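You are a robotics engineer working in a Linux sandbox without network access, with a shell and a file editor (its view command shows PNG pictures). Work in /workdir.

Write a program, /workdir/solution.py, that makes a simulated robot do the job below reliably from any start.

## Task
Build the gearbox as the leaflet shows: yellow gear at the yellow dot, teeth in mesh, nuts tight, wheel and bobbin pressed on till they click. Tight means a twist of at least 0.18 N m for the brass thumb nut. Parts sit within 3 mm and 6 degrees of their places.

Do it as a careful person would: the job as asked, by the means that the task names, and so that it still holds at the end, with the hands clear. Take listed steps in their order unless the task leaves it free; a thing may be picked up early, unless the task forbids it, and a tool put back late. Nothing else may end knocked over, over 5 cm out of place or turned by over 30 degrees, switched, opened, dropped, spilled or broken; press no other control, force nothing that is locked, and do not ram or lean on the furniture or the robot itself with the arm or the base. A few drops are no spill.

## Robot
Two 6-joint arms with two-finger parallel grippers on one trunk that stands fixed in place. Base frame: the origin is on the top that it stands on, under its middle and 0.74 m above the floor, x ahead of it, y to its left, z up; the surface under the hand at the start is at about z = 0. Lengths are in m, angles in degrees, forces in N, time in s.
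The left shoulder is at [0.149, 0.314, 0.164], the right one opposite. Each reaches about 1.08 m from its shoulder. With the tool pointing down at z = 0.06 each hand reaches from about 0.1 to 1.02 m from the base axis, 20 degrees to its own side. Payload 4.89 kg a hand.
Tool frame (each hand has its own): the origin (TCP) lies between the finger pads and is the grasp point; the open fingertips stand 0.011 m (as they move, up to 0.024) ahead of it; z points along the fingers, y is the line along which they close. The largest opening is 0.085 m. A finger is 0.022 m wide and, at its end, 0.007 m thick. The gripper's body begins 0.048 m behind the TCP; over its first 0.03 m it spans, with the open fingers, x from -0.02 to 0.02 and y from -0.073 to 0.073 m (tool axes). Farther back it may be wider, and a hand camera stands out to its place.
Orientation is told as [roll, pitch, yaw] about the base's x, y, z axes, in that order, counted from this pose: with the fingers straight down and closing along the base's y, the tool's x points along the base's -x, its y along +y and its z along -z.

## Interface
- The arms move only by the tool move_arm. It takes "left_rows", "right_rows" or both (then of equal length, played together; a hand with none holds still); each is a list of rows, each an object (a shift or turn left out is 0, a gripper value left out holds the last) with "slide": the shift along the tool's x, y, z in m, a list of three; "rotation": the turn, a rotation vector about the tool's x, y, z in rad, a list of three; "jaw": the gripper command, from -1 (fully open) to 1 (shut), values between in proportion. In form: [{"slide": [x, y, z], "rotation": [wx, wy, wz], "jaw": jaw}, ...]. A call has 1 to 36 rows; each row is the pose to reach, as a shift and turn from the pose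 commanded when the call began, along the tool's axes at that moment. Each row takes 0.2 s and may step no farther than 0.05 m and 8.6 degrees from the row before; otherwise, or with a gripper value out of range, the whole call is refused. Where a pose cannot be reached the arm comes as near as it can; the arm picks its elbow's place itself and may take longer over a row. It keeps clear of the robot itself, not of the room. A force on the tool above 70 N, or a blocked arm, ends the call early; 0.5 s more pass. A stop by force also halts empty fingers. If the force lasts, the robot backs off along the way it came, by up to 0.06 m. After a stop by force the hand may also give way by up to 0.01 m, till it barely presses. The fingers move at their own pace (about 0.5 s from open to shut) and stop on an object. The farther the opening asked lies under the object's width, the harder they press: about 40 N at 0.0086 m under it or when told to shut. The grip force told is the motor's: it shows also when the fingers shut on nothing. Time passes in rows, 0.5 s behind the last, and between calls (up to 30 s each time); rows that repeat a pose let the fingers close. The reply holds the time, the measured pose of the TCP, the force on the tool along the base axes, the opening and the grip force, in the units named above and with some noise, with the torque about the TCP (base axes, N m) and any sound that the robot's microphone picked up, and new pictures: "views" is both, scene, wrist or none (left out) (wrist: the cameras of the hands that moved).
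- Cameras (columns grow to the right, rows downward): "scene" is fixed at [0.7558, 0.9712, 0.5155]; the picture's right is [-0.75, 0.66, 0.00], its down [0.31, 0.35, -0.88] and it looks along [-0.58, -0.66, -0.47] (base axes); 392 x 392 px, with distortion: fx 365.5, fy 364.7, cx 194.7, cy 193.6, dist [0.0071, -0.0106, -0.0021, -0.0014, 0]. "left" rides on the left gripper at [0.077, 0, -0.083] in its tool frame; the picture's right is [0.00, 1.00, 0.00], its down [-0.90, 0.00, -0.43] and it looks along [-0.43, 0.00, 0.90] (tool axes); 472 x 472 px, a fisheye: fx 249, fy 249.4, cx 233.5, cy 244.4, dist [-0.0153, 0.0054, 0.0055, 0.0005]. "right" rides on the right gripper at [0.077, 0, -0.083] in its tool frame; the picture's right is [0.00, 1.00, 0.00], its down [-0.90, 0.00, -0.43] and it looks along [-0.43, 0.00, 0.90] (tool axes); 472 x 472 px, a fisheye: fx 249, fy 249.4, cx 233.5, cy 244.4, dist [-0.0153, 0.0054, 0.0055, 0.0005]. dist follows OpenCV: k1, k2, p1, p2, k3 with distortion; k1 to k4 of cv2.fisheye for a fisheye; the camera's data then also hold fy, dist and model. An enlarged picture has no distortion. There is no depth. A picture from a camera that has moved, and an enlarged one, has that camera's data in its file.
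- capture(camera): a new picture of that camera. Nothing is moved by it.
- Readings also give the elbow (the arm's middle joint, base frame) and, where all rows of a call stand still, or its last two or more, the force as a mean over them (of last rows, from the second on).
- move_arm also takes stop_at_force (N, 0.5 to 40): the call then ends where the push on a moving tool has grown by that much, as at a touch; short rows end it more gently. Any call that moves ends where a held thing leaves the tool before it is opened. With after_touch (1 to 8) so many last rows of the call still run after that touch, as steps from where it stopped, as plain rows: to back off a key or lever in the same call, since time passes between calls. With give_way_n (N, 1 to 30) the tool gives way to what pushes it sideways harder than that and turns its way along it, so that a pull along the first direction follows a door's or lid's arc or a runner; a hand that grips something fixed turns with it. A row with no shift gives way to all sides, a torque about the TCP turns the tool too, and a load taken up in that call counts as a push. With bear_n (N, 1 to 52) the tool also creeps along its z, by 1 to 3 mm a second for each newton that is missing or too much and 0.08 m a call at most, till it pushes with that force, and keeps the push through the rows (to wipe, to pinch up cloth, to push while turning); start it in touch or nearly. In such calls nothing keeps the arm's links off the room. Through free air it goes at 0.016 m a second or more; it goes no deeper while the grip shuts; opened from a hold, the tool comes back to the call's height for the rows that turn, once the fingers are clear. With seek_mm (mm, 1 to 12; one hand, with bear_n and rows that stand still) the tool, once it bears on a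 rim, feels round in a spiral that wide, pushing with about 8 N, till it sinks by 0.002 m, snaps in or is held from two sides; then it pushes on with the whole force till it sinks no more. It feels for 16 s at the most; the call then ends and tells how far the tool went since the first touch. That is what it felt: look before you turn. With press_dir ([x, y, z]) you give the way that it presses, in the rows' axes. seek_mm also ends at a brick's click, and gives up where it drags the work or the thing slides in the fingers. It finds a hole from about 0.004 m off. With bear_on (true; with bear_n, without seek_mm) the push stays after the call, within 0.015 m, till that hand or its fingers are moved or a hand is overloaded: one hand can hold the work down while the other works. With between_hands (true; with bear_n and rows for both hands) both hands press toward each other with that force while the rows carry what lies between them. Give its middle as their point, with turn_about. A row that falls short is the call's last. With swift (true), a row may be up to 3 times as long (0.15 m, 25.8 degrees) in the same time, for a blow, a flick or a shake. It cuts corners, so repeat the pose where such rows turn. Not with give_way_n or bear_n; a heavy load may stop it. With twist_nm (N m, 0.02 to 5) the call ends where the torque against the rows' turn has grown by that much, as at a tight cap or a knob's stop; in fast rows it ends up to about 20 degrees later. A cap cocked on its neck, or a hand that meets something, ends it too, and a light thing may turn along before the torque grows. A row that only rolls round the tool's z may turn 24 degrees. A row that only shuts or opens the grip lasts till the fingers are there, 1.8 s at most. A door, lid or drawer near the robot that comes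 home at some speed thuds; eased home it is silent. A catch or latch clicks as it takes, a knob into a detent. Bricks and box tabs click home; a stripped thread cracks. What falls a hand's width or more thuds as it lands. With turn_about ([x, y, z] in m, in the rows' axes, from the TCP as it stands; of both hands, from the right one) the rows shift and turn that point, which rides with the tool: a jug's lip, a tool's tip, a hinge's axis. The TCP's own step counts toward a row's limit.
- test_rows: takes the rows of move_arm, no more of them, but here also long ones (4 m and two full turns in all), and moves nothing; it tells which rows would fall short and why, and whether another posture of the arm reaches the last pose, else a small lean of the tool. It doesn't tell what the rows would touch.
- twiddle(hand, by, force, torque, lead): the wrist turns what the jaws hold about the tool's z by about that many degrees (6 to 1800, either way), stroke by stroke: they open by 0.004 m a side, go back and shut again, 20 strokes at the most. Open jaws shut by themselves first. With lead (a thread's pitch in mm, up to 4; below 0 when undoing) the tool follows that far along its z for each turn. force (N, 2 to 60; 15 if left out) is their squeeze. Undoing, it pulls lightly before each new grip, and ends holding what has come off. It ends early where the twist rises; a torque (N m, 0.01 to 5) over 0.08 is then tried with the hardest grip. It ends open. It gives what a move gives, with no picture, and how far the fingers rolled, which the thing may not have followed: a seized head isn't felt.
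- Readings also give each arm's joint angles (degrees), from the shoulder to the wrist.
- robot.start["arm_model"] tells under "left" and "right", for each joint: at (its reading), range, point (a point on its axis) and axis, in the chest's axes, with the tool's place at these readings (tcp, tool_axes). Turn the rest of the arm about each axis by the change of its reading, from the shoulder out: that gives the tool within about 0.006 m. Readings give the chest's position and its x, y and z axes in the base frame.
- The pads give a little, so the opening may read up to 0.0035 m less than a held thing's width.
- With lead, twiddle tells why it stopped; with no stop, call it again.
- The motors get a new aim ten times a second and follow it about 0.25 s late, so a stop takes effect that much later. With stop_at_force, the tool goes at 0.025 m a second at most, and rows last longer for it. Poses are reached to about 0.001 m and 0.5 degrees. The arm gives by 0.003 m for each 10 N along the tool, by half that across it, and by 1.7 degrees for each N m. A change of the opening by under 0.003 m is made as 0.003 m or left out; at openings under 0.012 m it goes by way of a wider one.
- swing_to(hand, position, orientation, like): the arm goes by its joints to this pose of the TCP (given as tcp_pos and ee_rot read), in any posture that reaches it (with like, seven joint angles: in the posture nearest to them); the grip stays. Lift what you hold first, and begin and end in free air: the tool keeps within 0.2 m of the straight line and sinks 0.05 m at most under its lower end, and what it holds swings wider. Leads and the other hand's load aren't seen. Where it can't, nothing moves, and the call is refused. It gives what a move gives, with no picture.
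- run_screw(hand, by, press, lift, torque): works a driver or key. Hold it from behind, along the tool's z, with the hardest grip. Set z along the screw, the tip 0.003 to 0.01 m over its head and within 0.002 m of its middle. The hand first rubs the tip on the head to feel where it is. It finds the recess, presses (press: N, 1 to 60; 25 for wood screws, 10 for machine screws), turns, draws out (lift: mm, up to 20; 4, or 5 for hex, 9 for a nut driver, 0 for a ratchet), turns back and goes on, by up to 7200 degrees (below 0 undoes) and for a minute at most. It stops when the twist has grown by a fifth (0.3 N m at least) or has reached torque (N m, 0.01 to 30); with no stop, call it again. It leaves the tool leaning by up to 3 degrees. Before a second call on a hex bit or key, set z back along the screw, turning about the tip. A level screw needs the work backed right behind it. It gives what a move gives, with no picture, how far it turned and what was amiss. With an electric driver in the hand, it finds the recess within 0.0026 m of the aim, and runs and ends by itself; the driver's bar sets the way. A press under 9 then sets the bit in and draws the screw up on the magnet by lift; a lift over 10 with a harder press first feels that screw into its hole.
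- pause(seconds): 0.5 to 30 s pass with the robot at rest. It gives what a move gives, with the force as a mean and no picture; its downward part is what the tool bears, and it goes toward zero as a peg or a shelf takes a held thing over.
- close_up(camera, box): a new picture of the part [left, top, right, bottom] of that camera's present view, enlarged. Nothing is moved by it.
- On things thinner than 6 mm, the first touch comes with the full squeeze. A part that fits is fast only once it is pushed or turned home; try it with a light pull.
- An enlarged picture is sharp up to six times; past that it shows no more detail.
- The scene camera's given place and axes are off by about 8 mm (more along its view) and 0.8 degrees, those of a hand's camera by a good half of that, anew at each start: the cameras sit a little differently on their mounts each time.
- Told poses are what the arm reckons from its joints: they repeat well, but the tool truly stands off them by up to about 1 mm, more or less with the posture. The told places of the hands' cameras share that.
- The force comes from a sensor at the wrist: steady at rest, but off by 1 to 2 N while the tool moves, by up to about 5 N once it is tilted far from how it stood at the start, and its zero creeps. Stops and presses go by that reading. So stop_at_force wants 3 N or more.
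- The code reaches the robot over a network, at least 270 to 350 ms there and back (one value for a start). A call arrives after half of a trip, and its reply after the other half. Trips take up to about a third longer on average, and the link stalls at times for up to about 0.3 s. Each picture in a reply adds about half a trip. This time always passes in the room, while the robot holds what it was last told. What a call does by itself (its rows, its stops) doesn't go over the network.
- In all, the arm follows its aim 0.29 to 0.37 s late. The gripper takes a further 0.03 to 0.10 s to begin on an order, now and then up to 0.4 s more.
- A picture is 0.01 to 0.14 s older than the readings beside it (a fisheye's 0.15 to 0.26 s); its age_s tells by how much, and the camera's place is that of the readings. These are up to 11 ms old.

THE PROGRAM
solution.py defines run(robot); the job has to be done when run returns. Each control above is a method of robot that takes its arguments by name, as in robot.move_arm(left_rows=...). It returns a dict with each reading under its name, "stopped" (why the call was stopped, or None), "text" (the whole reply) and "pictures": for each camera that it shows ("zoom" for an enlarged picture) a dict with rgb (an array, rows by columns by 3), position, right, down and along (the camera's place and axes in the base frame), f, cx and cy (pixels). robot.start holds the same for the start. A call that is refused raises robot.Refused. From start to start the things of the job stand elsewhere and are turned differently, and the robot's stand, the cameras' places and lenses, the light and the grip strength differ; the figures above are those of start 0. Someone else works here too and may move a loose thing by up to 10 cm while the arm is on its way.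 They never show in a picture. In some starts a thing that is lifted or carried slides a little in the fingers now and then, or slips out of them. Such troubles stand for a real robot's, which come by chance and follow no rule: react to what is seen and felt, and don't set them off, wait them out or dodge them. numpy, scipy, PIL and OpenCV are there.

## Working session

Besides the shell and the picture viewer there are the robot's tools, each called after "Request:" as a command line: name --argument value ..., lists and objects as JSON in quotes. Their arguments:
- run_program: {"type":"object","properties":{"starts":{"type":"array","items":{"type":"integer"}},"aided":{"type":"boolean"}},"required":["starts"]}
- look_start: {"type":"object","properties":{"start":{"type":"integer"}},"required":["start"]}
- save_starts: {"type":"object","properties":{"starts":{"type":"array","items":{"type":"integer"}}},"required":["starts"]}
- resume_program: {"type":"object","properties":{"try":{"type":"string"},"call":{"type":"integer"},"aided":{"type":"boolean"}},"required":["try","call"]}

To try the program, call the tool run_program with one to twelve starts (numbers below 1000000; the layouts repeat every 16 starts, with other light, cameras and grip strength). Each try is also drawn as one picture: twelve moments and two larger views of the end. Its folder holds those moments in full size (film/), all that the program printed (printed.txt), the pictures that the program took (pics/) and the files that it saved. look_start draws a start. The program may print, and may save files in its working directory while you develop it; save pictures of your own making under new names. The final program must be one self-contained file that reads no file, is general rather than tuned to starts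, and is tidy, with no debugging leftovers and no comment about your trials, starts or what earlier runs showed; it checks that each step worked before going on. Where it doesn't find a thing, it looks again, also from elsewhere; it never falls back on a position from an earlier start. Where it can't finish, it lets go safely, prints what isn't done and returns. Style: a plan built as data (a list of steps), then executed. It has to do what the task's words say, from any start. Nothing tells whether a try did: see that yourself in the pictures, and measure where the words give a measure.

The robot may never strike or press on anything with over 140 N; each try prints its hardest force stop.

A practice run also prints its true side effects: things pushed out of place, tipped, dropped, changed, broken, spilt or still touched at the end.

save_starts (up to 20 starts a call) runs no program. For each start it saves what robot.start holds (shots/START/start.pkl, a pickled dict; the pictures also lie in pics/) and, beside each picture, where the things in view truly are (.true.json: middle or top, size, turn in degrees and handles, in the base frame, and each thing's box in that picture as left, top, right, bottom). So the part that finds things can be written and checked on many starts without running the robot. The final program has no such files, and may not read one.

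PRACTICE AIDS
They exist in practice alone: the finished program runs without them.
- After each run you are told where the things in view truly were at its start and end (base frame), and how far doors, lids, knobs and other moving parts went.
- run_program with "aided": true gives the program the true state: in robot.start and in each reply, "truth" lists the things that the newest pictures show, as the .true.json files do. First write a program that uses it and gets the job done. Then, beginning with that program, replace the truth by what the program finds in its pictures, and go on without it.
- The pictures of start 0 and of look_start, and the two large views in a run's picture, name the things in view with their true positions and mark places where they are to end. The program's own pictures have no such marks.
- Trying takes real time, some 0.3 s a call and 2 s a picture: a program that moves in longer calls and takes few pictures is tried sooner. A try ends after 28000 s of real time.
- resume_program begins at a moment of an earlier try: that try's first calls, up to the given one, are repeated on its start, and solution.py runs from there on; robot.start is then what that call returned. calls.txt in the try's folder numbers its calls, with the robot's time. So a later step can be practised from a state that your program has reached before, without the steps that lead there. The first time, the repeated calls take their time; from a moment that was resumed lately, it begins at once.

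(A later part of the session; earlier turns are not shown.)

```bash
cd /workdir && cat src/d_arm.py src/e_find.py
```

```text
# ------------------------------------------------------------------------------- room and arms

TRUNK = [Thing(Shape([block(100, 56, 0, 110, (-15, 0))]), pose()),
         Thing(Shape([drum(35, 0, 850)]), pose((-10, 0, 100), turn('y', -12.7)))]
COLUMN = Shape([drum(76, -164, 66)])


class Room:
    """What is known of the things round the robot."""

    def __init__(self):
        self.fixed = list(TRUNK)
        self.board = None
        self.base = None
        self.loose = []
        self.fitted = {}

    def things(self, but=None):
        things = self.fixed + self.loose
        if self.board is not None:
            things += [Thing(BOARD, self.board), Thing(RACK, self.board), Thing(LEAFLET, self.board @ LEAFLET_ON_BOARD)]
        if self.base is not None:
            things += [Thing(BASE, self.base)] + self.fitted_things(but)
        return things

    def fitted_things(self, but=None):
        return [Thing(step.part, self.base @ place) for step, place in self.fitted.items() if step is not but]

    def shift_board(self, shift):
        """Notes that the board has moved, and with it all that it bears."""
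        def borne(thing):
            return self.ground(middle_of(thing)) > self.board[2, 3] + BOARD_TOP / 2

        self.loose = [Thing(thing.shape, shift @ thing.pose) if borne(thing) else thing for thing in self.loose]
        self.board, self.base = shift @ self.board, shift @ self.base

    def forget(self, thing):
        self.loose = [other for other in self.loose if other is not thing]

    def ground(self, points):
        """The height of the top on which a thing at each of these places would lie."""
        heights = np.full(points.shape[:-1], self.board[2, 3])
        for shape, frame in [(BOARD, self.board), (RACK, self.board), (BASE, self.base)] + self.fitted_things():
            local = carry(inverse(frame), points)
            for prism in (prism for prism in shape.prisms if prism.radius > 15):
                local[..., 2] = prism.box[:, 2].mean()
                heights = np.maximum(heights, np.where(prism.distance(local) < 0, frame[2, 3] + prism.high, -np.inf))
        return heights

    def sunk(self, points):
        """How deep the deepest of these points would lie in the table, the board or the gearbox."""
        solids = [Thing(BOARD, self.board), Thing(BASE, self.base)] + self.fitted_things()
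        gaps = [shape.distance(carry(inverse(frame), points)) for shape, frame in solids]
        return -np.min([points[:, 2] - self.board[2, 3], *gaps])

    def clearance(self, centres, radii, yielding=()):
        """For each row of balls, how far it stays from the table and from the things on it,
        of which the `yielding` ones may be eased aside a little."""
        free = centres[..., 2] - (0 if self.board is None else self.board[2, 3])
        for thing in self.things():
            give = 9 * any(thing is other for other in yielding)
            free = np.minimum(free, thing.shape.distance(carry(inverse(thing.pose), centres)) + give)
        return (free - radii).min(-1)


class Arm:
    """One arm with its hand and camera."""

    WRIST, WRIST_LINK, SIDEWAYS, UPPER_ARM, FOREARM = 242, 100, 134, 425, 392
    ROW_TURN = 7.5

    def __init__(self, robot, side, room):
        self.robot, self.side, self.room = robot, side, room
        self.reading = dict(robot.start)
        self.foot = 1000 * np.add(robot.start['chest position'], robot.start['arm_model'][side]['point'][0])
        self.outward = np.sign(self.foot[1])
        self.camera = Camera(robot.start['pictures'][side], self.tool)
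        self.first_view = View(robot.start['pictures'][side], self.camera, self.tool, self.gap)
        self.aim = self.tool
        self.load = None
        self.shunned = []
        self.clicks = 0
        self.tare = self.upward_force
        room.fixed.append(Thing(COLUMN, pose(self.foot)))

    # Readings

    @property
    def tool(self):
        return pose(1000 * np.array(self.reading[self.side + '_tcp_pos']),
                    turn('xyz', self.reading[self.side + '_ee_rot']) @ FINGERS_DOWN)

    @property
    def gap(self):
        return 1000 * self.reading[self.side + '_finger_gap']

    @property
    def upward_force(self):
        return self.reading[self.side + '_force'][2]

    @property
    def held(self):
        """The part in the hand, where it is in the room."""
        return Thing(self.load.shape, self.tool @ self.load.pose)

    def hang(self):
        """How far the fingertips or the load stand ahead of the TCP."""
        ahead = carry(self.load.pose, self.load.shape.vertices)[:, 2].max() if self.load else 0
        return max(ahead, tip_reach(self.gap))

    def fits(self, part):
        """Whether the opening is that of a grip on this part."""
        return -4.5 < self.gap - part.width < 2.5

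    def call(self, control, **arguments):
        try:
            reply = getattr(self.robot, control)(**arguments)
        except self.robot.Refused as refusal:
            raise Trouble(f'{control} was refused: {refusal}')
        self.reading.update(reply)
        self.clicks += any(sound in str(reply.get('heard')) for sound in ('snap', 'click'))
        if self.load and ('left the tool' in (reply.get('stopped') or '') or self.gap < 4):
            name, self.load = self.load.shape.name, None
            raise Trouble(f'the {name} slipped out of the fingers')
        return reply

    # What the arm can do

    def swing(self, tools):
        """The heading of the plane in which the arm folds, and how far out in it the wrist lies."""
        wrist = backed(tools, self.WRIST)[..., :3, 3] - self.foot
        out = np.sqrt(np.maximum(length(wrist[..., :2]) ** 2 - self.SIDEWAYS ** 2, 0))
        return wrap(heading(wrist) + self.outward * np.degrees(np.arctan2(self.SIDEWAYS, out))), out

    def posture(self, tools):
        """For each pose: how much the joints have to spare, the roll of the wrist, and points on the links."""
        swing, out = self.swing(tools)
        ahead, aside = compass(swing), -self.outward * compass(swing + 90)
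        link = unit(self.outward * np.cross(aside, tools[:, :3, 2]))
        wrist = backed(tools, self.WRIST)[:, :3, 3]
        knuckle = wrist - self.WRIST_LINK * link
        far, high = dot(knuckle - self.foot, ahead), knuckle[:, 2] - self.foot[2]
        span = np.hypot(far, high)
        rise = np.arctan2(high, far) + np.arccos(np.clip(
            (span ** 2 + self.UPPER_ARM ** 2 - self.FOREARM ** 2) / (2 * self.UPPER_ARM * span), -1, 1))
        elbow = self.foot + self.UPPER_ARM * (np.cos(rise)[:, None] * ahead + np.sin(rise)[:, None] * UP)
        roll = np.degrees(np.arctan2(-dot(tools[:, :3, 1], link), -dot(tools[:, :3, 0], link)))
        spare = [out - 50, span - 162, 795 - span, 140 - np.degrees(rise), 165 - np.abs(swing), 168 - np.abs(roll)]
        forearm = knuckle - 127 * aside
        links = np.stack([wrist, knuckle, (knuckle + forearm) / 2, forearm, 0.75 * forearm + 0.25 * elbow], 1)
        bones = [(self.foot * [1, 1, 0], self.foot, 65), (self.foot, self.foot + 138 * aside[:, None], 60),
                 (self.foot + 138 * aside[:, None], (elbow + 138 * aside)[:, None], 55)]
        hand = hand_balls(60)
        balls = np.concatenate([carry_each(tools, hand[:, :3]), links], 1)
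        radii = np.r_[hand[:, 3], 50, 45, 45, 45, 40]
        spare += [(off_line(balls, start, end) - radii - radius).min(1) - 30 for start, end, radius in bones]
        return np.min(spare, 0), roll, links

    def clearance(self, tools, gap=None, laden=True, yielding=(), strain=0):
        """How far hand, load and wrist stay from everything at each pose; below 0 where it is out of reach."""
        balls = hand_balls(self.gap if gap is None else gap)
        if laden and self.load:
            outline = self.load.shape.points[::1 + len(self.load.shape.points) // 60]
            balls = np.vstack([balls, np.c_[carry(self.load.pose, outline), np.zeros(len(outline))]])
        spare, _, links = self.posture(tools)
        allowed = spare > -strain
        centres = np.concatenate([carry_each(tools[allowed], balls[:, :3]), links[allowed]], 1)
        free = np.full(len(tools), -100.0)
        free[allowed] = self.room.clearance(centres, np.r_[balls[:, 3], [60] * links.shape[1]], yielding)
        return free

    def effort(self, tools):
        """What it costs to go to each pose: the way there, and much more if the like has failed before."""
        rolls = self.posture(np.concatenate([self.tool[None], tools]))[1]
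        cost = apart(tools, self.tool)[0] / 5 + np.abs(rolls[1:] - rolls[0]) + tilt_of(tools @ spun(180, 'x'))
        for failed in self.shunned:
            distance, angle = apart(tools, failed)
            cost += 1000 * ((distance < 25) & (angle < 35))
        return cost

    # Routes

    def polar(self, tool):
        """A pose in the terms in which the arm moves best: swing, reach, height, lean and roll."""
        swing, out = self.swing(tool)
        rotation = turn('z', -swing) @ tool[:3, :3] @ FINGERS_DOWN
        lean = lean_of(rotation[:, 2])
        return np.array([swing, out, tool[2, 3], *lean.as_rotvec()[:2], heading(lean.inv().apply(rotation[:, 0]))])

    def from_polar(self, rows):
        swing, out, height, lean_x, lean_y, roll = rows.T
        lean = pose(rotation=Rotation.from_rotvec(np.c_[lean_x, lean_y, 0 * roll]).as_matrix())
        tools = spun(swing) @ lean @ facings(roll)
        wrist = self.foot + out[:, None] * compass(swing) - self.outward * self.SIDEWAYS * compass(swing + 90)
        tools[:, :3, 3] = wrist + self.WRIST * tools[:, :3, 2]
        tools[:, 2, 3] = height
        return tools

    def in_rows(self, path, pace):
        """Thins a finely drawn path out to the poses of rows."""
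        distance, angle = apart(path[1:], path[:-1])
        cost = np.cumsum(np.maximum(distance / pace, angle / self.ROW_TURN))
        marks = np.linspace(0, cost[-1], int(np.ceil(cost[-1] - 0.01)) + 1)[1:]
        return path[1:][np.minimum(np.searchsorted(cost, marks), len(cost) - 1)]

    def route(self, goal):
        """A free way to the goal, or None: up, across and down; if need be upright or drawn in on the way."""
        def free(tools):
            return self.clearance(tools, strain=strain).min()

        start, end = self.polar(self.aim), self.polar(goal)
        strain = 3 - min(self.posture(self.aim[None])[0][0], 0)
        margin = np.clip(free(np.array([self.aim, goal])) - 1, -50, 10)
        for upright, height in itertools.product(([], [1], [2], [1, 2]), (85, 110, 140, 190, 250, 320)):
            corners = np.array([start, start, end, end])
            corners[1:3, 2] = np.maximum(corners[1:3, 2], self.hang() + height)
            corners[upright, 3:5] = 0
            up, across, down = (np.linspace(a, b, 961) for a, b in zip(corners, corners[1:]))
            up, down = self.from_polar(up), self.from_polar(down)
            if free(np.r_[up[::40], down[::40]]) < margin:
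                continue
            bow = np.outer(np.sin(np.linspace(0, np.pi, len(across))), (0, 1, 0, 0, 0, 0))
            for way in (self.from_polar(across - drawn_in * bow) for drawn_in in (0, 70, 140, -70)):
                rolls = self.posture(np.r_[up, way, down][::16])[1]
                if np.abs(np.diff(rolls)).max() < 90 and free(way[::16]) > 14:
                    return np.concatenate([self.in_rows(up, 30), self.in_rows(way, 42), self.in_rows(down, 20)])
        return None

    # Moves

    def play(self, poses, gap=None, **options):
        """Takes the tool through these poses, a row each, and gives the last reply."""
        for first in range(0, len(poses), 20):
            steps = inverse(self.aim) @ poses[first:first + 20]
            rows = [{'slide': list(step[:3, 3] / 1000), 'rotation': list(Rotation.from_matrix(step[:3, :3]).as_rotvec())}
                    for step in steps]
            if gap is not None:
                rows[0]['jaw'] = float(np.clip(1 - gap / 42.5, -1, 1))
            reply = self.call('move_arm', **{self.side + '_rows': rows}, **options)
            self.aim = self.aim @ steps[-1]
            if reply['stopped'] or 'bear_n' in options or apart(self.aim, self.tool)[0] > 4:
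                self.aim = self.tool
                break
        return reply

    def line(self, goal, pace):
        """The poses on the straight way to the goal, `pace` mm apart."""
        distance, angle = apart(self.aim, goal)
        count = int(max(distance / pace, angle / self.ROW_TURN)) + 1
        return np.array([part_way(self.aim, goal, (k + 1) / count) for k in range(count)])

    def arrive(self, poses, gap=None):
        """Plays the poses, lets the tool settle and makes sure that it got there."""
        stopped = self.play(np.concatenate([poses, poses[-1:]]), gap)['stopped']
        distance, angle = apart(self.tool, poses[-1])
        if stopped or distance > 4 or angle > 3:
            self.shunned.append(poses[-1])
            raise Trouble(f'a move did not arrive ({stopped or "it fell short"})')
        # The tool scatters round the commanded pose, so its readings on average tell where that is.
        self.aim = part_way(self.aim, self.tool, 0.3)
        self.tare = self.upward_force

    def move(self, goal, pace=25):
        self.arrive(self.line(goal, pace))

    def travel(self, goals, costs, gap=None):
        """Goes to the cheapest of the goals to which there is a free way, and tells which that was."""
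        for index in np.argsort(costs)[:25]:
            route = self.route(goals[index]) if np.isfinite(costs[index]) else None
            if route is not None:
                self.arrive(np.concatenate([route, goals[index][None]]), gap)
                return index
        raise Trouble('there is no free way to where the hand is needed')

    def feel(self, goal, force, pace=4):
        """Goes straight toward the goal till the tool meets this force; tells whether it did."""
        return bool(self.play(self.line(goal, pace), stop_at_force=force)['stopped'])

    def bear(self, poses, force, **options):
        """Plays the poses while the tool bears straight down with this force."""
        self.play(np.array(poses), bear_n=force, press_dir=[float(-part) for part in self.aim[2, :3]], **options)

    def work_in(self):
        """Bears down, then feels round in ever wider spirals, till the load sinks in; tells whether it did."""
        start = self.tool
        for force, options in ((13, {}), (9, {'seek_mm': 2.5}), (9, {'seek_mm': 5})):
            self.bear([self.aim] * 6, force, **options)
            if self.tool[2, 3] < start[2, 3] - 4:
                return True
            self.play(np.array([raised(start, 3)] * 3))
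        return False

    def set_gap(self, gap):
        self.play(self.aim[None], gap)

    def weigh(self):
        """Lifts the load a little; if more than a loose part comes along, puts it back."""
        start = self.aim
        self.play(raised(start, np.array([2, 4, 4, 4])))
        if self.tare - self.upward_force > 3.5:
            self.play(self.line(start, 2))
            name, self.load = self.load.shape.name, None
            raise Trouble(f'the {name} does not come free')

    def rise(self, height):
        """Goes straight up, if need be, till fingertips and load are at least this high."""
        self.aim = self.tool
        if self.load:
            self.weigh()
        lack = height - (self.aim[2, 3] - self.hang())
        if lack > 1:
            self.move(raised(self.aim, lack), 15)

    def park(self):
        goals = pose(self.foot * [1, 1, 0] + (340, self.outward * 130, 350)) @ facings(np.arange(-90, 91, 30))
        self.travel(goals, self.effort(goals))

    # Pictures

    def look_from(self, point, distance, yaw=None, pitch=0, unlike=()):
        """Aims the camera at a point: if it can, with this yaw and pitch and not as the views `unlike` did."""
        goals = pose(point) @ facings(np.arange(0, 360, 15) + (yaw or 0), (-20, 0, 12, 25, 40))
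        goals = goals @ pose(-carry(self.camera.mount, distance * UP))
        eyes = (goals @ self.camera.mount)[:, :3, 3]
        costs = np.where(self.clearance(goals) > 15, 0, np.inf)
        if yaw is not None:
            costs += 10 * apart(goals, facings(yaw, pitch)[0])[1]
        for view in unlike:
            costs += 30 * np.maximum(36 - between(eyes - point, view.eye - point), 0)
        for _ in range(3):
            with contextlib.suppress(Trouble):
                return self.travel(goals, costs + self.effort(goals))
        raise Trouble('the camera cannot be brought to where it is needed')

    def wide_view(self):
        picture = self.call('capture', camera=self.side)['pictures'][self.side]
        return View(picture, self.camera, self.tool, self.gap)

    def close_view(self, point, radius):
        """An enlarged picture of what lies within this radius of a point."""
        frame = self.tool @ self.camera.mount
        side = len(self.first_view.rgb) - 1
        half = int(np.clip(self.first_view.focal[0] * np.arctan2(radius, length(point - frame[:3, 3])), 40, 190))
        u, v = (int(value) for value in np.clip(self.first_view.project(point, frame), half, side - half))
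        reply = self.call('close_up', camera=self.side, box=[u - half, v - half, u + half, v + half])
        return View(reply['pictures']['zoom'], self.camera, self.tool, self.gap)

# ------------------------------------------------------------------------------- finding parts

def find_base(view, guess, others):
    """The base's pose in one picture: near the guess, either way round, and as high as it seems from there."""
    guesses = combined(raised(guess, np.arange(-20, 21, 5)), spun([0, 180]), spun(np.arange(-4.5, 4.6, 1.5)))
    fits = [fit_pose([view], BASE, rough.pose, (5, 5, 5, 0.5, 0.5, 2), others, reaches=(3, 2, 1.2, 0.8))
            for rough in search_poses([view], BASE, guesses, level_shifts(32, 1.5), 3, others)[:3]]
    return max(fits, key=lambda fit: fit.support)


class Overview:
    """Wide pictures of the board and the table round it, redrawn as seen from straight above."""

    CELL = 2.0
    # A grey part shows as a patch shorter than so many cells; bright and dark ones count by these weights.
    GREYS = {'white': (18, 1, 0.6), 'black': (30, 0, 1), 'steel': (44, 1, 1)}

    def __init__(self, views, room):
        self.views = views
        self.points = carry(room.board, grid(np.arange(-520, 520, self.CELL), np.arange(-420, 260, self.CELL)))
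        ground = room.ground(self.points)
        self.points[..., 2] = ground + 8
        self.weights = [unit(view.eye - self.points)[..., 2] ** 8 for view in views]
        self.leave_out([thing for thing in room.things() if thing.shape is not BOARD])
        table = np.vstack([view.colours(self.points)[(weight > 0.2) & (ground < BOARD_TOP / 2)]
                           for view, weight in zip(views, self.weights)])
        grey = np.median(unit(table + 1), 0)
        views[0].camera.gains *= grey.mean() / grey
        self.maps = [view.colours(self.points) for view in views]
        self.cluttered = ground > BOARD_TOP + 5

    def leave_out(self, things):
        """Takes from each map what these things hide in it, with a margin."""
        for view, weight in zip(self.views, self.weights):
            seen = view.sees(self.points.reshape(-1, 3), things).reshape(weight.shape)
            weight *= cv2.erode(seen.astype(np.uint8), np.ones((7, 7)))

    def marks(self, rgb, colour):
        """How much each cell of one map stands out as a part of this colour."""
        like = likeness(rgb, colour)
        if colour not in self.GREYS:
            return np.maximum(like - cv2.medianBlur((255 * like).astype(np.uint8), 75) / 255, 0)
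        span, if_bright, if_dark = self.GREYS[colour]
        shade = np.log(cv2.GaussianBlur(rgb[..., 2], (0, 0), 0.7) + 12)
        marks = if_bright * ramp(humps(shade, span), 0.03, 0.2) + if_dark * ramp(humps(-shade, span), 0.1, 0.6)
        return like * marks * np.where(self.cluttered, 0.3, 1)

    def places(self, colour, count):
        """The likeliest places for a part of this colour, the best first."""
        def blurred(image):
            return cv2.GaussianBlur(image.astype(np.float32), (0, 0), 6 / self.CELL)

        salience = (sum(blurred(self.marks(rgb, colour) * weight) for rgb, weight in zip(self.maps, self.weights))
                    / (sum(blurred(weight) for weight in self.weights) + 0.2))
        places = []
        while len(places) < count and salience.max() > 0.04:
            labels = cv2.connectedComponents((salience > 0.5 * salience.max()).astype(np.uint8))[1]
            patch = labels == labels.flat[salience.argmax()]
            places.append(np.average(self.points[patch], 0, salience[patch]))
            salience[cv2.dilate(patch.astype(np.uint8), np.ones((11, 11))) > 0] = 0
        return places


def spins_of(part, pace):
    """The turns about its axis that make a part look different, `pace` mm apart at its rim."""
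    return spun(np.linspace(0, part.period, 1 + int(np.radians(part.period) * part.extent / pace), endpoint=False))


def standing_ways(part):
    """The ways in which a part may stand on an end."""
    return combined(spun([0] if part.even or part is BAR else [0, 180], 'y'), spins_of(part, 2.5))


def lying_ways(part):
    """The ways in which a part may lean or lie."""
    if part is BAR:
        return combined(spins_of(part, 5), np.r_[spun([-6, 6], 'y'), spun([-20, 20], 'x')])
    tilts = np.arange(15, 91 if part.even else 136, 15)
    leans = [combined(spun(np.arange(0, 360, 30 if tilt < 30 else 15)), spun(tilt, 'y')) for tilt in tilts]
    return combined(np.concatenate(leans), spins_of(part, 5))


def resting(part, turns, place):
    """The poses of a part so turned, with its middle over `place` and its lowest point at that height."""
    frames = pose(place) @ turns @ pose(-part.middle)
    return raised(frames, place[..., 2] + 0.4 - lowest(frames, part.vertices))


def colour_share(views, part, frame):
    """How much of the part at this pose has the part's colour in the pictures."""
    inner = np.vstack([0.7 * prism.vertices + 0.3 * prism.box.mean(0) for prism in part.prisms])
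    return float(np.mean([likeness(view.colours(carry(frame, inner)[None]), part.colour, True) for view in views]))


def best_of(fits, views, part, room):
    """Of the fits that could be true, the one that edges and colour support best."""
    fits = [Fit(fit.pose, fit.support * ramp(colour_share(views, part, fit.pose), 0.05, 0.3)) for fit in fits
            if room.sunk(carry(fit.pose, part.vertices)) < 2]
    return max(fits, key=lambda fit: fit.support, default=Fit(None, 0.0))


def rough_poses(views, part, guesses, shifts, grain, others):
    """The most promising of these poses at these shifts. The bar may also lie far along its length from them."""
    roughs = search_poses(views, part, guesses, shifts, grain, others)[:10]
    if part is BAR:
        guesses = combined(roughs[0].pose, pose(grid(np.arange(-100, 101, 10), 0)), spun([0, 180]), spun([-1, 0, 1]))
        roughs += search_poses(views, part, guesses, level_shifts(6, 1.5), grain, others)[:3]
    return [rough.pose for rough in roughs]


def find_standing(views, part, place, room):
    """The best pose of a part that stands on an end on one of the level tops near a place."""
    others = room.things()
    levels = [level for level in room.board[2, 3] + np.array(LEVELS) if abs(level - place[2]) < 17] or [place[2]]
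    guesses = np.concatenate([resting(part, standing_ways(part), np.r_[place[:2], level]) for level in levels])
    fits = [fit_pose(views, part, rough, (3, 3, 0.5, 0, 0, 4 if part.period else 0), others)
            for rough in rough_poses(views, part, guesses, level_shifts(12, 1.5), 2, others)]
    return best_of(fits, views, part, room)


def find_anyhow(views, part, place, room):
    """The best pose of a part that stands, leans or lies in any way near a place."""
    others = room.things()
    heights = np.arange(-min(15, place[2] + 2), 15.1, 2.5)
    shifts = (level_shifts(12, 2)[:, None] + np.outer(heights, UP)).reshape(-1, 3)
    guesses = resting(part, np.r_[standing_ways(part), lying_ways(part)], place)
    fits = [fit_pose(views, part, rough, (3, 3, 3, 8, 8, 4 if part.period else 0), others,
                     rough @ pose(part.middle), (3, 2, 1.4, 1, 0.7))
            for rough in rough_poses(views, part, guesses, shifts, 2.2, others)]
    return best_of(fits, views, part, room)


def identify(views, parts, place, room):
    """Which of the parts lies near a place, and how; and the support for that. Standing is the likelier way."""
    found, best = None, 0.0
    for find, odds in ((find_standing, 1), (find_anyhow, 1.15)):
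        for part in parts:
            fit = find(views, part, place, room)
            if fit.support > odds * best:
                found, best = Thing(part, fit.pose), fit.support
        if best > 0.6:
            break
    return found, best
```

```bash
cd /workdir && cat src/f_grip.py && sed -n 1,270p src/g_job.py
```

```text
# --------------------------------------------------------------------------------------- grips
# A grip is a pose of the tool in the part's frame.

def opening_for(part):
    return part.width + 13


def grip_yaws(part):
    return np.arange(0, 360, min(part.period or 15, 180))


def straight_grips(thing):
    """The grips along a part's axis from above, with which it is fitted, and their costs."""
    part = thing.shape
    grips = pose((part.tips + tip_reach(part.width)) * UP) @ facings(grip_yaws(part))
    # Fingers that close level do not have to lift or press the part to centre it.
    return grips, 300 * np.abs((thing.pose @ grips)[:, 2, 1])


def ways_down(part, loads):
    """For each pose of a part in the tool's frame and each pitch of the tool: what it costs to
    put the part down so, and how far above the table it has to be let go."""
    tools, hand = facings(0, PITCHES), hand_balls(part.width)
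    part_low = np.column_stack([lowest(tool @ loads, part.vertices) for tool in tools])
    fall = np.maximum(part_low - lowest(tools, hand[:, :3], hand[:, 3]) + 1.2, 0)
    lean = np.column_stack([tilt_of(tool @ loads) for tool in tools])
    if part.even:
        lean = np.minimum(lean, 180 - lean)
    cost = np.select([lean < part.rights + 3] + [np.abs(lean - rest) < 4 for rest in part.rests],
                     [lean] + [rest ** 2 / 12 for rest in part.rests], 1500 + 5 * lean)
    return np.where(fall < 6, cost + 25 * fall + PITCHES ** 2 / 60, np.inf), fall


def slanted_grips(thing):
    """The grips at any slant to a part's axis, and their costs with what has to follow them."""
    part, frame = thing
    _, low, high = part.band
    yaws = grip_yaws(part)
    if 6 < tilt_of(frame) < 174:
        yaws = heading(np.cross(UP, frame[:3, 2]) @ frame[:3, :3]) + np.array([90, -90])
    tip = tip_reach(part.width)
    slants = facings(yaws, np.arange(-180, 180, 5))
    slants = slants[tilt_of(frame @ slants) > 115]
    offsets = pose([(x, 0, depth - tip) for x in (-6, -3, 0, 3, 6) for depth in (0, 1.5, 3, 5, 7, 10)])
    heights = np.linspace(low, high, 3 if high - low < 20 else 5)[1:-1]
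    grips = combined(pose(np.outer(heights, UP)), slants, offsets)
    x, _, z = np.moveaxis(carry_each(inverse(grips), np.outer(np.arange(low + 0.25, high, 0.5), UP)), -1, 0)
    hold = ((np.abs(x) < PAD_HALF_WIDTH - 0.5) & (z < tip - 0.5) & (z > tip - PAD_LENGTH)).sum(1) / 2
    hand = hand_balls(part.width)
    useful = (hold > 3.5) & (lowest(frame @ grips, hand[:, :3], hand[:, 3]) > lowest(frame, part.vertices))
    grips, hold = grips[useful], hold[useful]
    slant = 180 - tilt_of(grips)
    restaging = 100 + ways_down(part, inverse(grips))[0].min(1)
    return grips, np.where(slant < part.slant, slant ** 2 / 30, restaging) + 900 / hold

# ------------------------------------------------------------------------------------- the job

class Job:
    HOVER = 12  # how far over its mouth a held part is measured
    CLEAR = 122  # a height above all of the gearbox
    TRIES = 8

    def __init__(self, robot):
        self.room = Room()
        self.arms = [Arm(robot, side, self.room) for side in ('left', 'right')]
        self.last_seen = None
        self.done = []

    # Finding things

    def find_kit(self):
        views = [arm.first_view for arm in self.arms]
        board = find_board(views)
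        for place, arm in itertools.product([(450, 350, 0), (600, 250, 0), (350, 600, 0)], self.arms):
            if board.support > 0.42:
                break
            arm.look_from(np.multiply(place, [1, arm.outward, 1]), 500)
            views.append(arm.wide_view())
            board = find_board(views)
        if board.support < 0.35:
            raise Trouble('the kit board was not found')
        self.room.board = board.pose
        self.room.base = board.pose @ pose((*BASE_ON_BOARD, PLATE_TOP))
        self.arm, idle = sorted(self.arms, key=lambda arm: length(arm.foot - self.room.base[:3, 3]))
        idle.park()

    def measure_base(self, turned):
        """Looks at the base from all round, which gives both its pose and that of the camera on its mount."""
        guess, others, views, fits = self.room.base, self.room.fitted_things(), [], []
        for x, yaw, pitch, distance in ((-70, 0, 0, 200), (70, 0, 0, 200), (0, 0, 25, 300), (0, 90, 0, 250),
                                        (70, 180, 0, 200), (-70, 180, 0, 200), (0, 180, 25, 220)):
            with contextlib.suppress(Trouble):
                self.arm.look_from(carry(guess, (x, 0, 0)), distance, heading(guess[:3, 0]) + yaw + turned, pitch)
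                view = self.arm.close_view(carry(guess, (x / 2, 0, 0)), 150)
                fit = find_base(view, guess, others)
                if fit.support > 0.27:
                    views.append(view)
                    fits.append(fit)
        alike = [[k for k, other in enumerate(fits) if apart(other.pose, fit.pose)[1] < 5] for fit in fits]
        chosen = max(alike, key=len, default=[])
        if len(chosen) < 3:
            return Fit(guess, 0.0)
        return calibrate([views[k] for k in chosen], [fits[k].pose for k in chosen], others)

    def follow_base(self):
        """Measures anew where the base stands, since work on it can push the board along."""
        base, views = self.room.base, []
        for x, yaw in ((-70, 0), (70, 180)):
            self.arm.look_from(carry(base, (x, 0, 0)), 220, heading(base[:3, 0]) + yaw)
            views.append(self.arm.close_view(carry(base, (x / 2, 0, 0)), 150))
        others = self.room.fitted_things() + ([self.arm.held] if self.arm.load else [])
        rough = search_poses(views, BASE, base @ spun(np.arange(-6, 6.1, 1.5)), level_shifts(24, 1.5), 3, others)[0]
        fits = [fit_pose(views, BASE, guess, (3, 3, 0, 0, 0, 1), others) for guess in (base, rough.pose)]
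        fit = max(fits, key=lambda fit: fit.support)
        if fit.support > 0.27:
            self.room.shift_board(fit.pose @ inverse(base))

    def inspect(self, place, parts):
        """Looks closely at a place from two sides, or more if in doubt, and notes which of the parts lies there."""
        place = np.array([*place[:2], self.room.ground(place)])
        radius = max(part.extent for part in parts) + 20
        middle = place + min(max(part.height for part in parts) / 2, 20) * UP
        views, found, best = [], None, 0.0
        while len(views) < 2 or (len(views) < 4 and 0.38 < best < 0.52):
            self.arm.look_from(middle, max(190, 1.8 * radius), unlike=views)
            views.append(self.arm.close_view(middle, radius))
            if len(views) > 1:
                thing, support = identify(views[-2:], parts, place, self.room)
                if support > best:
                    found, best = thing, support
        found = [found] if best > 0.45 else []
        self.room.loose += found
        return found

    def stock(self, part):
        return [thing for thing in self.room.loose if thing.shape is part]

    def missing(self, part):
        """How many parts of a kind are still needed and not known to lie anywhere."""
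        return sum(step.part is part and step not in self.room.fitted for step in PLAN) - len(self.stock(part))

    def overview(self, y, yaw):
        views = []
        for x in (-330, -165, 0, 165, 330):
            with contextlib.suppress(Trouble):
                self.arm.look_from(carry(self.room.board, (x, y, 0)), 300, heading(self.room.board[:3, 0]) + yaw, 25)
            views.append(self.arm.wide_view())
        return Overview(views, self.room)

    def take_stock(self, y, yaw, spare):
        """Looks over the table from along the line y of the board, then closely at what may be missing parts."""
        overview = self.overview(y, yaw)
        for colour in ('teal', 'red', 'blue', 'green', 'yellow', 'steel', 'black', 'white'):
            parts = [part for part in PARTS if part.colour == colour and self.missing(part) > 0]
            places = overview.places(colour, sum(map(self.missing, parts)) + spare) if parts else []
            if AXLE in parts:
                places = list(carry(self.room.board, RACK_HOLES)) + places
            for place in places:
                wanted = [part for part in parts if self.missing(part) > 0]
                if wanted and all(length((middle_of(thing) - place)[:2]) > 14 for thing in self.room.loose):
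                    with contextlib.suppress(Trouble):
                        overview.leave_out(self.inspect(place, wanted))

    def search(self, parts):
        """Takes stock from one side after another, till none of these parts is missing."""
        for y, yaw, spare in ((20, 90, 1), (-120, 0, 3), (-40, 180, 6)):
            if any(self.missing(part) > 0 for part in parts):
                self.take_stock(y, yaw, spare)

    # Handling parts

    def weigh_grips(self, thing, grips, gap, yielding):
        """What it costs the arm to take a thing by each of these grips, and the poses from which it would begin."""
        arm, part, tools = self.arm, thing.shape, thing.pose @ grips
        depth = tip_reach(part.width) - lowest(inverse(grips), part.vertices)
        hovers = tools @ pose(np.outer(-depth - 18, UP))
        free = np.min([arm.clearance(tools, part.width + 5, yielding=yielding),
                       arm.clearance(tools, gap, yielding=yielding),
                       arm.clearance((tools + hovers) / 2, gap, yielding=yielding),
                       arm.clearance(hovers, gap) - 4], 0)
        return np.where(free > 0.8, 30 / np.maximum(free, 0.8) + arm.effort(hovers) / 2, np.inf), hovers

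    def choose_grips(self, thing):
        """The grips of a thing that the hand can take, their costs, the poses from which they begin, and the
        opening. Where it lies in a crowd, the fingers open less and may ease its neighbours aside."""
        part = thing.shape
        neighbours = [other for other in self.room.loose if other is not thing]
        manners = (opening_for(part), []), (part.width + 6, []), (part.width + 6, neighbours)
        for (gap, yielding), kind in itertools.product(manners, (straight_grips, slanted_grips)):
            grips, merits = kind(thing)
            merits = merits + (180 - tilt_of(thing.pose @ grips)) ** 2 / 60
            order = np.argsort(merits)[:min(np.isfinite(merits).sum(), 12000)]
            for batch in (order[first:first + 2000] for first in range(0, len(order), 2000)):
                costs, hovers = self.weigh_grips(thing, grips[batch], gap, yielding)
                costs += merits[batch]
                if costs.min() < (250 if kind is straight_grips else np.inf):
                    return grips[batch], costs, hovers, gap
        return None

    def choose_shove(self, thing):
        """How a thing can be slid to where it can be taken: pinched just as it lies, or else under the shut fingertips.
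        Gives the opening, the shift, the poses from which the tool may begin, and the room at each."""
        part, middle = thing.shape, middle_of(thing)
        heights = carry(thing.pose, part.vertices)[:, 2]
        manners = [(2 * part.extent + 8, max(middle[2], heights.min() + 11)), (0, heights.max() + 14)]
        hands = facings(np.arange(0, 360, 15), np.arange(0, 61, 5))
        for gap, height in (manner for manner in manners if manner[0] < 85):
            tools = pose((*middle[:2], height)) @ hands @ pose((6, 0, 4 - tip_reach(gap)))
            for shift in sorted(level_shifts(50, 12.5), key=length)[1:]:
                there, shift = pose(shift) @ thing.pose, shift + 8 * unit(shift)
                free = np.min([self.arm.clearance(pose(along) @ backed(tools, back), gap, strain=10)
                               for along in (0 * shift, shift) for back in (0, 70)], 0)
                if (free.max() > 3 and self.room.sunk(carry(there, part.vertices)) < 2
                        and self.choose_grips(Thing(part, there))):
                    return gap, shift, tools[free > 3], free[free > 3]
        raise Trouble(f'the {part.name} lies where the hand cannot take it')

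    def shove(self, thing):
        arm = self.arm
        self.room.forget(thing)
        gap, shift, tools, free = self.choose_shove(thing)
        hovers = backed(tools, 70)
        arm.set_gap(gap)
        arm.feel(tools[arm.travel(hovers, 600 / free + arm.effort(hovers))], 6)
        if gap:
            arm.set_gap(0)
            arm.feel(pose(shift) @ arm.aim, 10)
            arm.set_gap(gap)
        elif arm.feel(raised(arm.aim, -16), 4):
            arm.bear(arm.line(pose(shift) @ arm.aim, 4), 5)
        self.last_seen = middle_of(thing) + shift
        arm.move(backed(raised(arm.aim, 6), 70), 15)

    def pick(self, thing):
        arm, part = self.arm, thing.shape
        self.last_seen = middle_of(thing)
        choices = self.choose_grips(thing)
        if not choices:
            self.shove(thing)
            raise Trouble(f'the {part.name} lay where the hand could not take it')
        grips, costs, hovers, gap = choices
        try:
            choice = arm.travel(hovers, costs, gap)
        finally:
            self.room.forget(thing)
        view, others = arm.close_view(middle_of(thing), part.extent + 12), self.room.things()
        rough = search_poses([view], part, [thing.pose], level_shifts(12, 1), 1.5, others)[0].pose
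        fit = fit_pose([view], part, rough, (1, 1, 0, 0, 0, 0), others, pose(middle_of(thing)))
        if fit.support < 0.35 or apart(fit.pose, thing.pose)[0] > 3.5:
            raise Trouble(f'the {part.name} is no longer where it was seen')
        goal = fit.pose @ grips[choice]
        arm.feel(goal, 6)
        if apart(arm.tool, goal)[0] > 2.5:
            arm.shunned.append(hovers[choice])
            arm.move(hovers[choice])
            raise Trouble(f'the fingers met something on their way to the {part.name}')
        arm.set_gap(0)
        if not arm.fits(part):
            raise Trouble(f'the fingers did not close on the {part.name}')
        arm.load = Thing(part, inverse(arm.tool) @ fit.pose)
        arm.weigh()
        arm.move(raised(arm.aim, 20), 10)

    def spare_places(self, part):
        """Bare spots on the table beside the board, each with a yaw at which the hand can tilt both ways there."""
        spots = carry(self.room.board, grid(np.arange(-440, 441, 40), np.arange(-240, 41, 40)).reshape(-1, 3))
        spots = spots[self.room.clearance(spots[:, None] + 200 * UP, 0) > 100]
        probes = spots[:, None] + 8 * UP + np.r_[[0 * UP], (part.extent + 35) * compass(np.arange(0, 360, 20))]
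        places = combined(pose(spots[self.room.clearance(probes, 0) > 7]), spun(np.arange(0, 360, 30)))
        tilted = combined(raised(places, 40), facings(0, (-45, 0, 45)))
        return places[(self.arm.clearance(tilted, opening_for(part), laden=False) > 0).reshape(-1, 3).all(1)]

    def set_down(self):
        """Puts the held part on a bare spot, as near to upright as the grip allows, and looks how it lies."""
        arm, part = self.arm, self.arm.load.shape
        costs, falls = (column[0] for column in ways_down(part, arm.load.pose[None]))
        ways = [way for way in np.argsort(costs)[:4] if np.isfinite(costs[way])]
        places = self.spare_places(part)
        if not ways or not len(places):
            raise Trouble(f'the {part.name} cannot be put down')
        costs, falls = np.tile(costs[ways], len(places)), np.tile(falls[ways], len(places))
        spots = np.repeat(places[:, :3, 3], len(ways), 0)
        turns = pose(rotation=combined(places, facings(0, PITCHES[ways]), arm.load.pose)[:, :3, :3])
        goals = resting(part, turns, spots + np.outer(falls, UP)) @ inverse(arm.load.pose)
        hovers = raised(goals, 25)
        free = np.minimum(arm.clearance(goals, opening_for(part), laden=False), arm.clearance(hovers) - 14)
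        costs = (4 * costs + arm.effort(hovers) + length(spots - self.room.base[:3, 3]) / 2
                 + 200 * (length(spots - self.last_seen) < 50))
        choice = arm.travel(hovers, np.where(free > 0.3, costs, np.inf))
        self.measure_load()
        height = lowest(arm.held.pose, part.vertices) - 0.4 - spots[choice, 2]
        arm.feel(raised(arm.aim, (falls[choice] or -2) - height), 4)
        self.last_seen = middle_of(arm.held)
        arm.load = None
        arm.set_gap(opening_for(part))
        arm.move(raised(backed(arm.aim, part.height), 12), 12)
        self.inspect(self.last_seen, [part])

    def measure_load(self):
        """Finds how the part sits in the fingers. That it has slid or swung takes the better support to believe."""
        arm, (part, held) = self.arm, self.arm.held
        views, others = [arm.close_view(middle_of(arm.held), part.extent + 15)], self.room.things()
        axes, spin = arm.tool[:3, :3], 2 if part.period else 0
        pivot = pose(carry(held, (part.tips + 4) * UP), axes)
        swings = pivot @ spun(np.arange(-42, 43, 3), 'y') @ inverse(pivot) @ held
        slides = grid(np.arange(-10, 11), np.arange(-5, 18)).reshape(-1, 3)[:, [0, 2, 1]] @ axes.T
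        swung = [rough.pose for rough in search_poses(views, part, swings, slides, 1.3, others)[:5]]
        slid = [*raised(held, np.arange(-15, 5, 1.5)), search_poses(views, part, [held], slides, 1.3, others)[0].pose]
        fit = Fit(held, 0.0)
        for guesses, slack, odds in (([held], (0.7, 1, 0.3, 0.4, 0.7), 1), (slid, (1, 1, 1.5, 0.4, 0.7), 1.12),
                                     (swung, (2, 1, 3, 0.4, 4), 1.25)):
            other = max((fit_pose(views, part, guess, (*slack, spin), others, pivot, (1.6, 1.1, 0.8, 0.6))
                         for guess in guesses), key=lambda fit: fit.support)
            before, after = (views[0].project(carry(frame, part.vertices)) for frame in (fit.pose, other.pose))
            moved = length(after - before).max() / views[0].scale(pivot[:3, 3])
            if other.support > odds * fit.support and (moved > 1.2 or not fit.support):
                fit = other
        if fit.support > 0.3:
            arm.load = Thing(part, inverse(arm.tool) @ fit.pose)
        return fit.support > 0.3

    # Fitting parts
```

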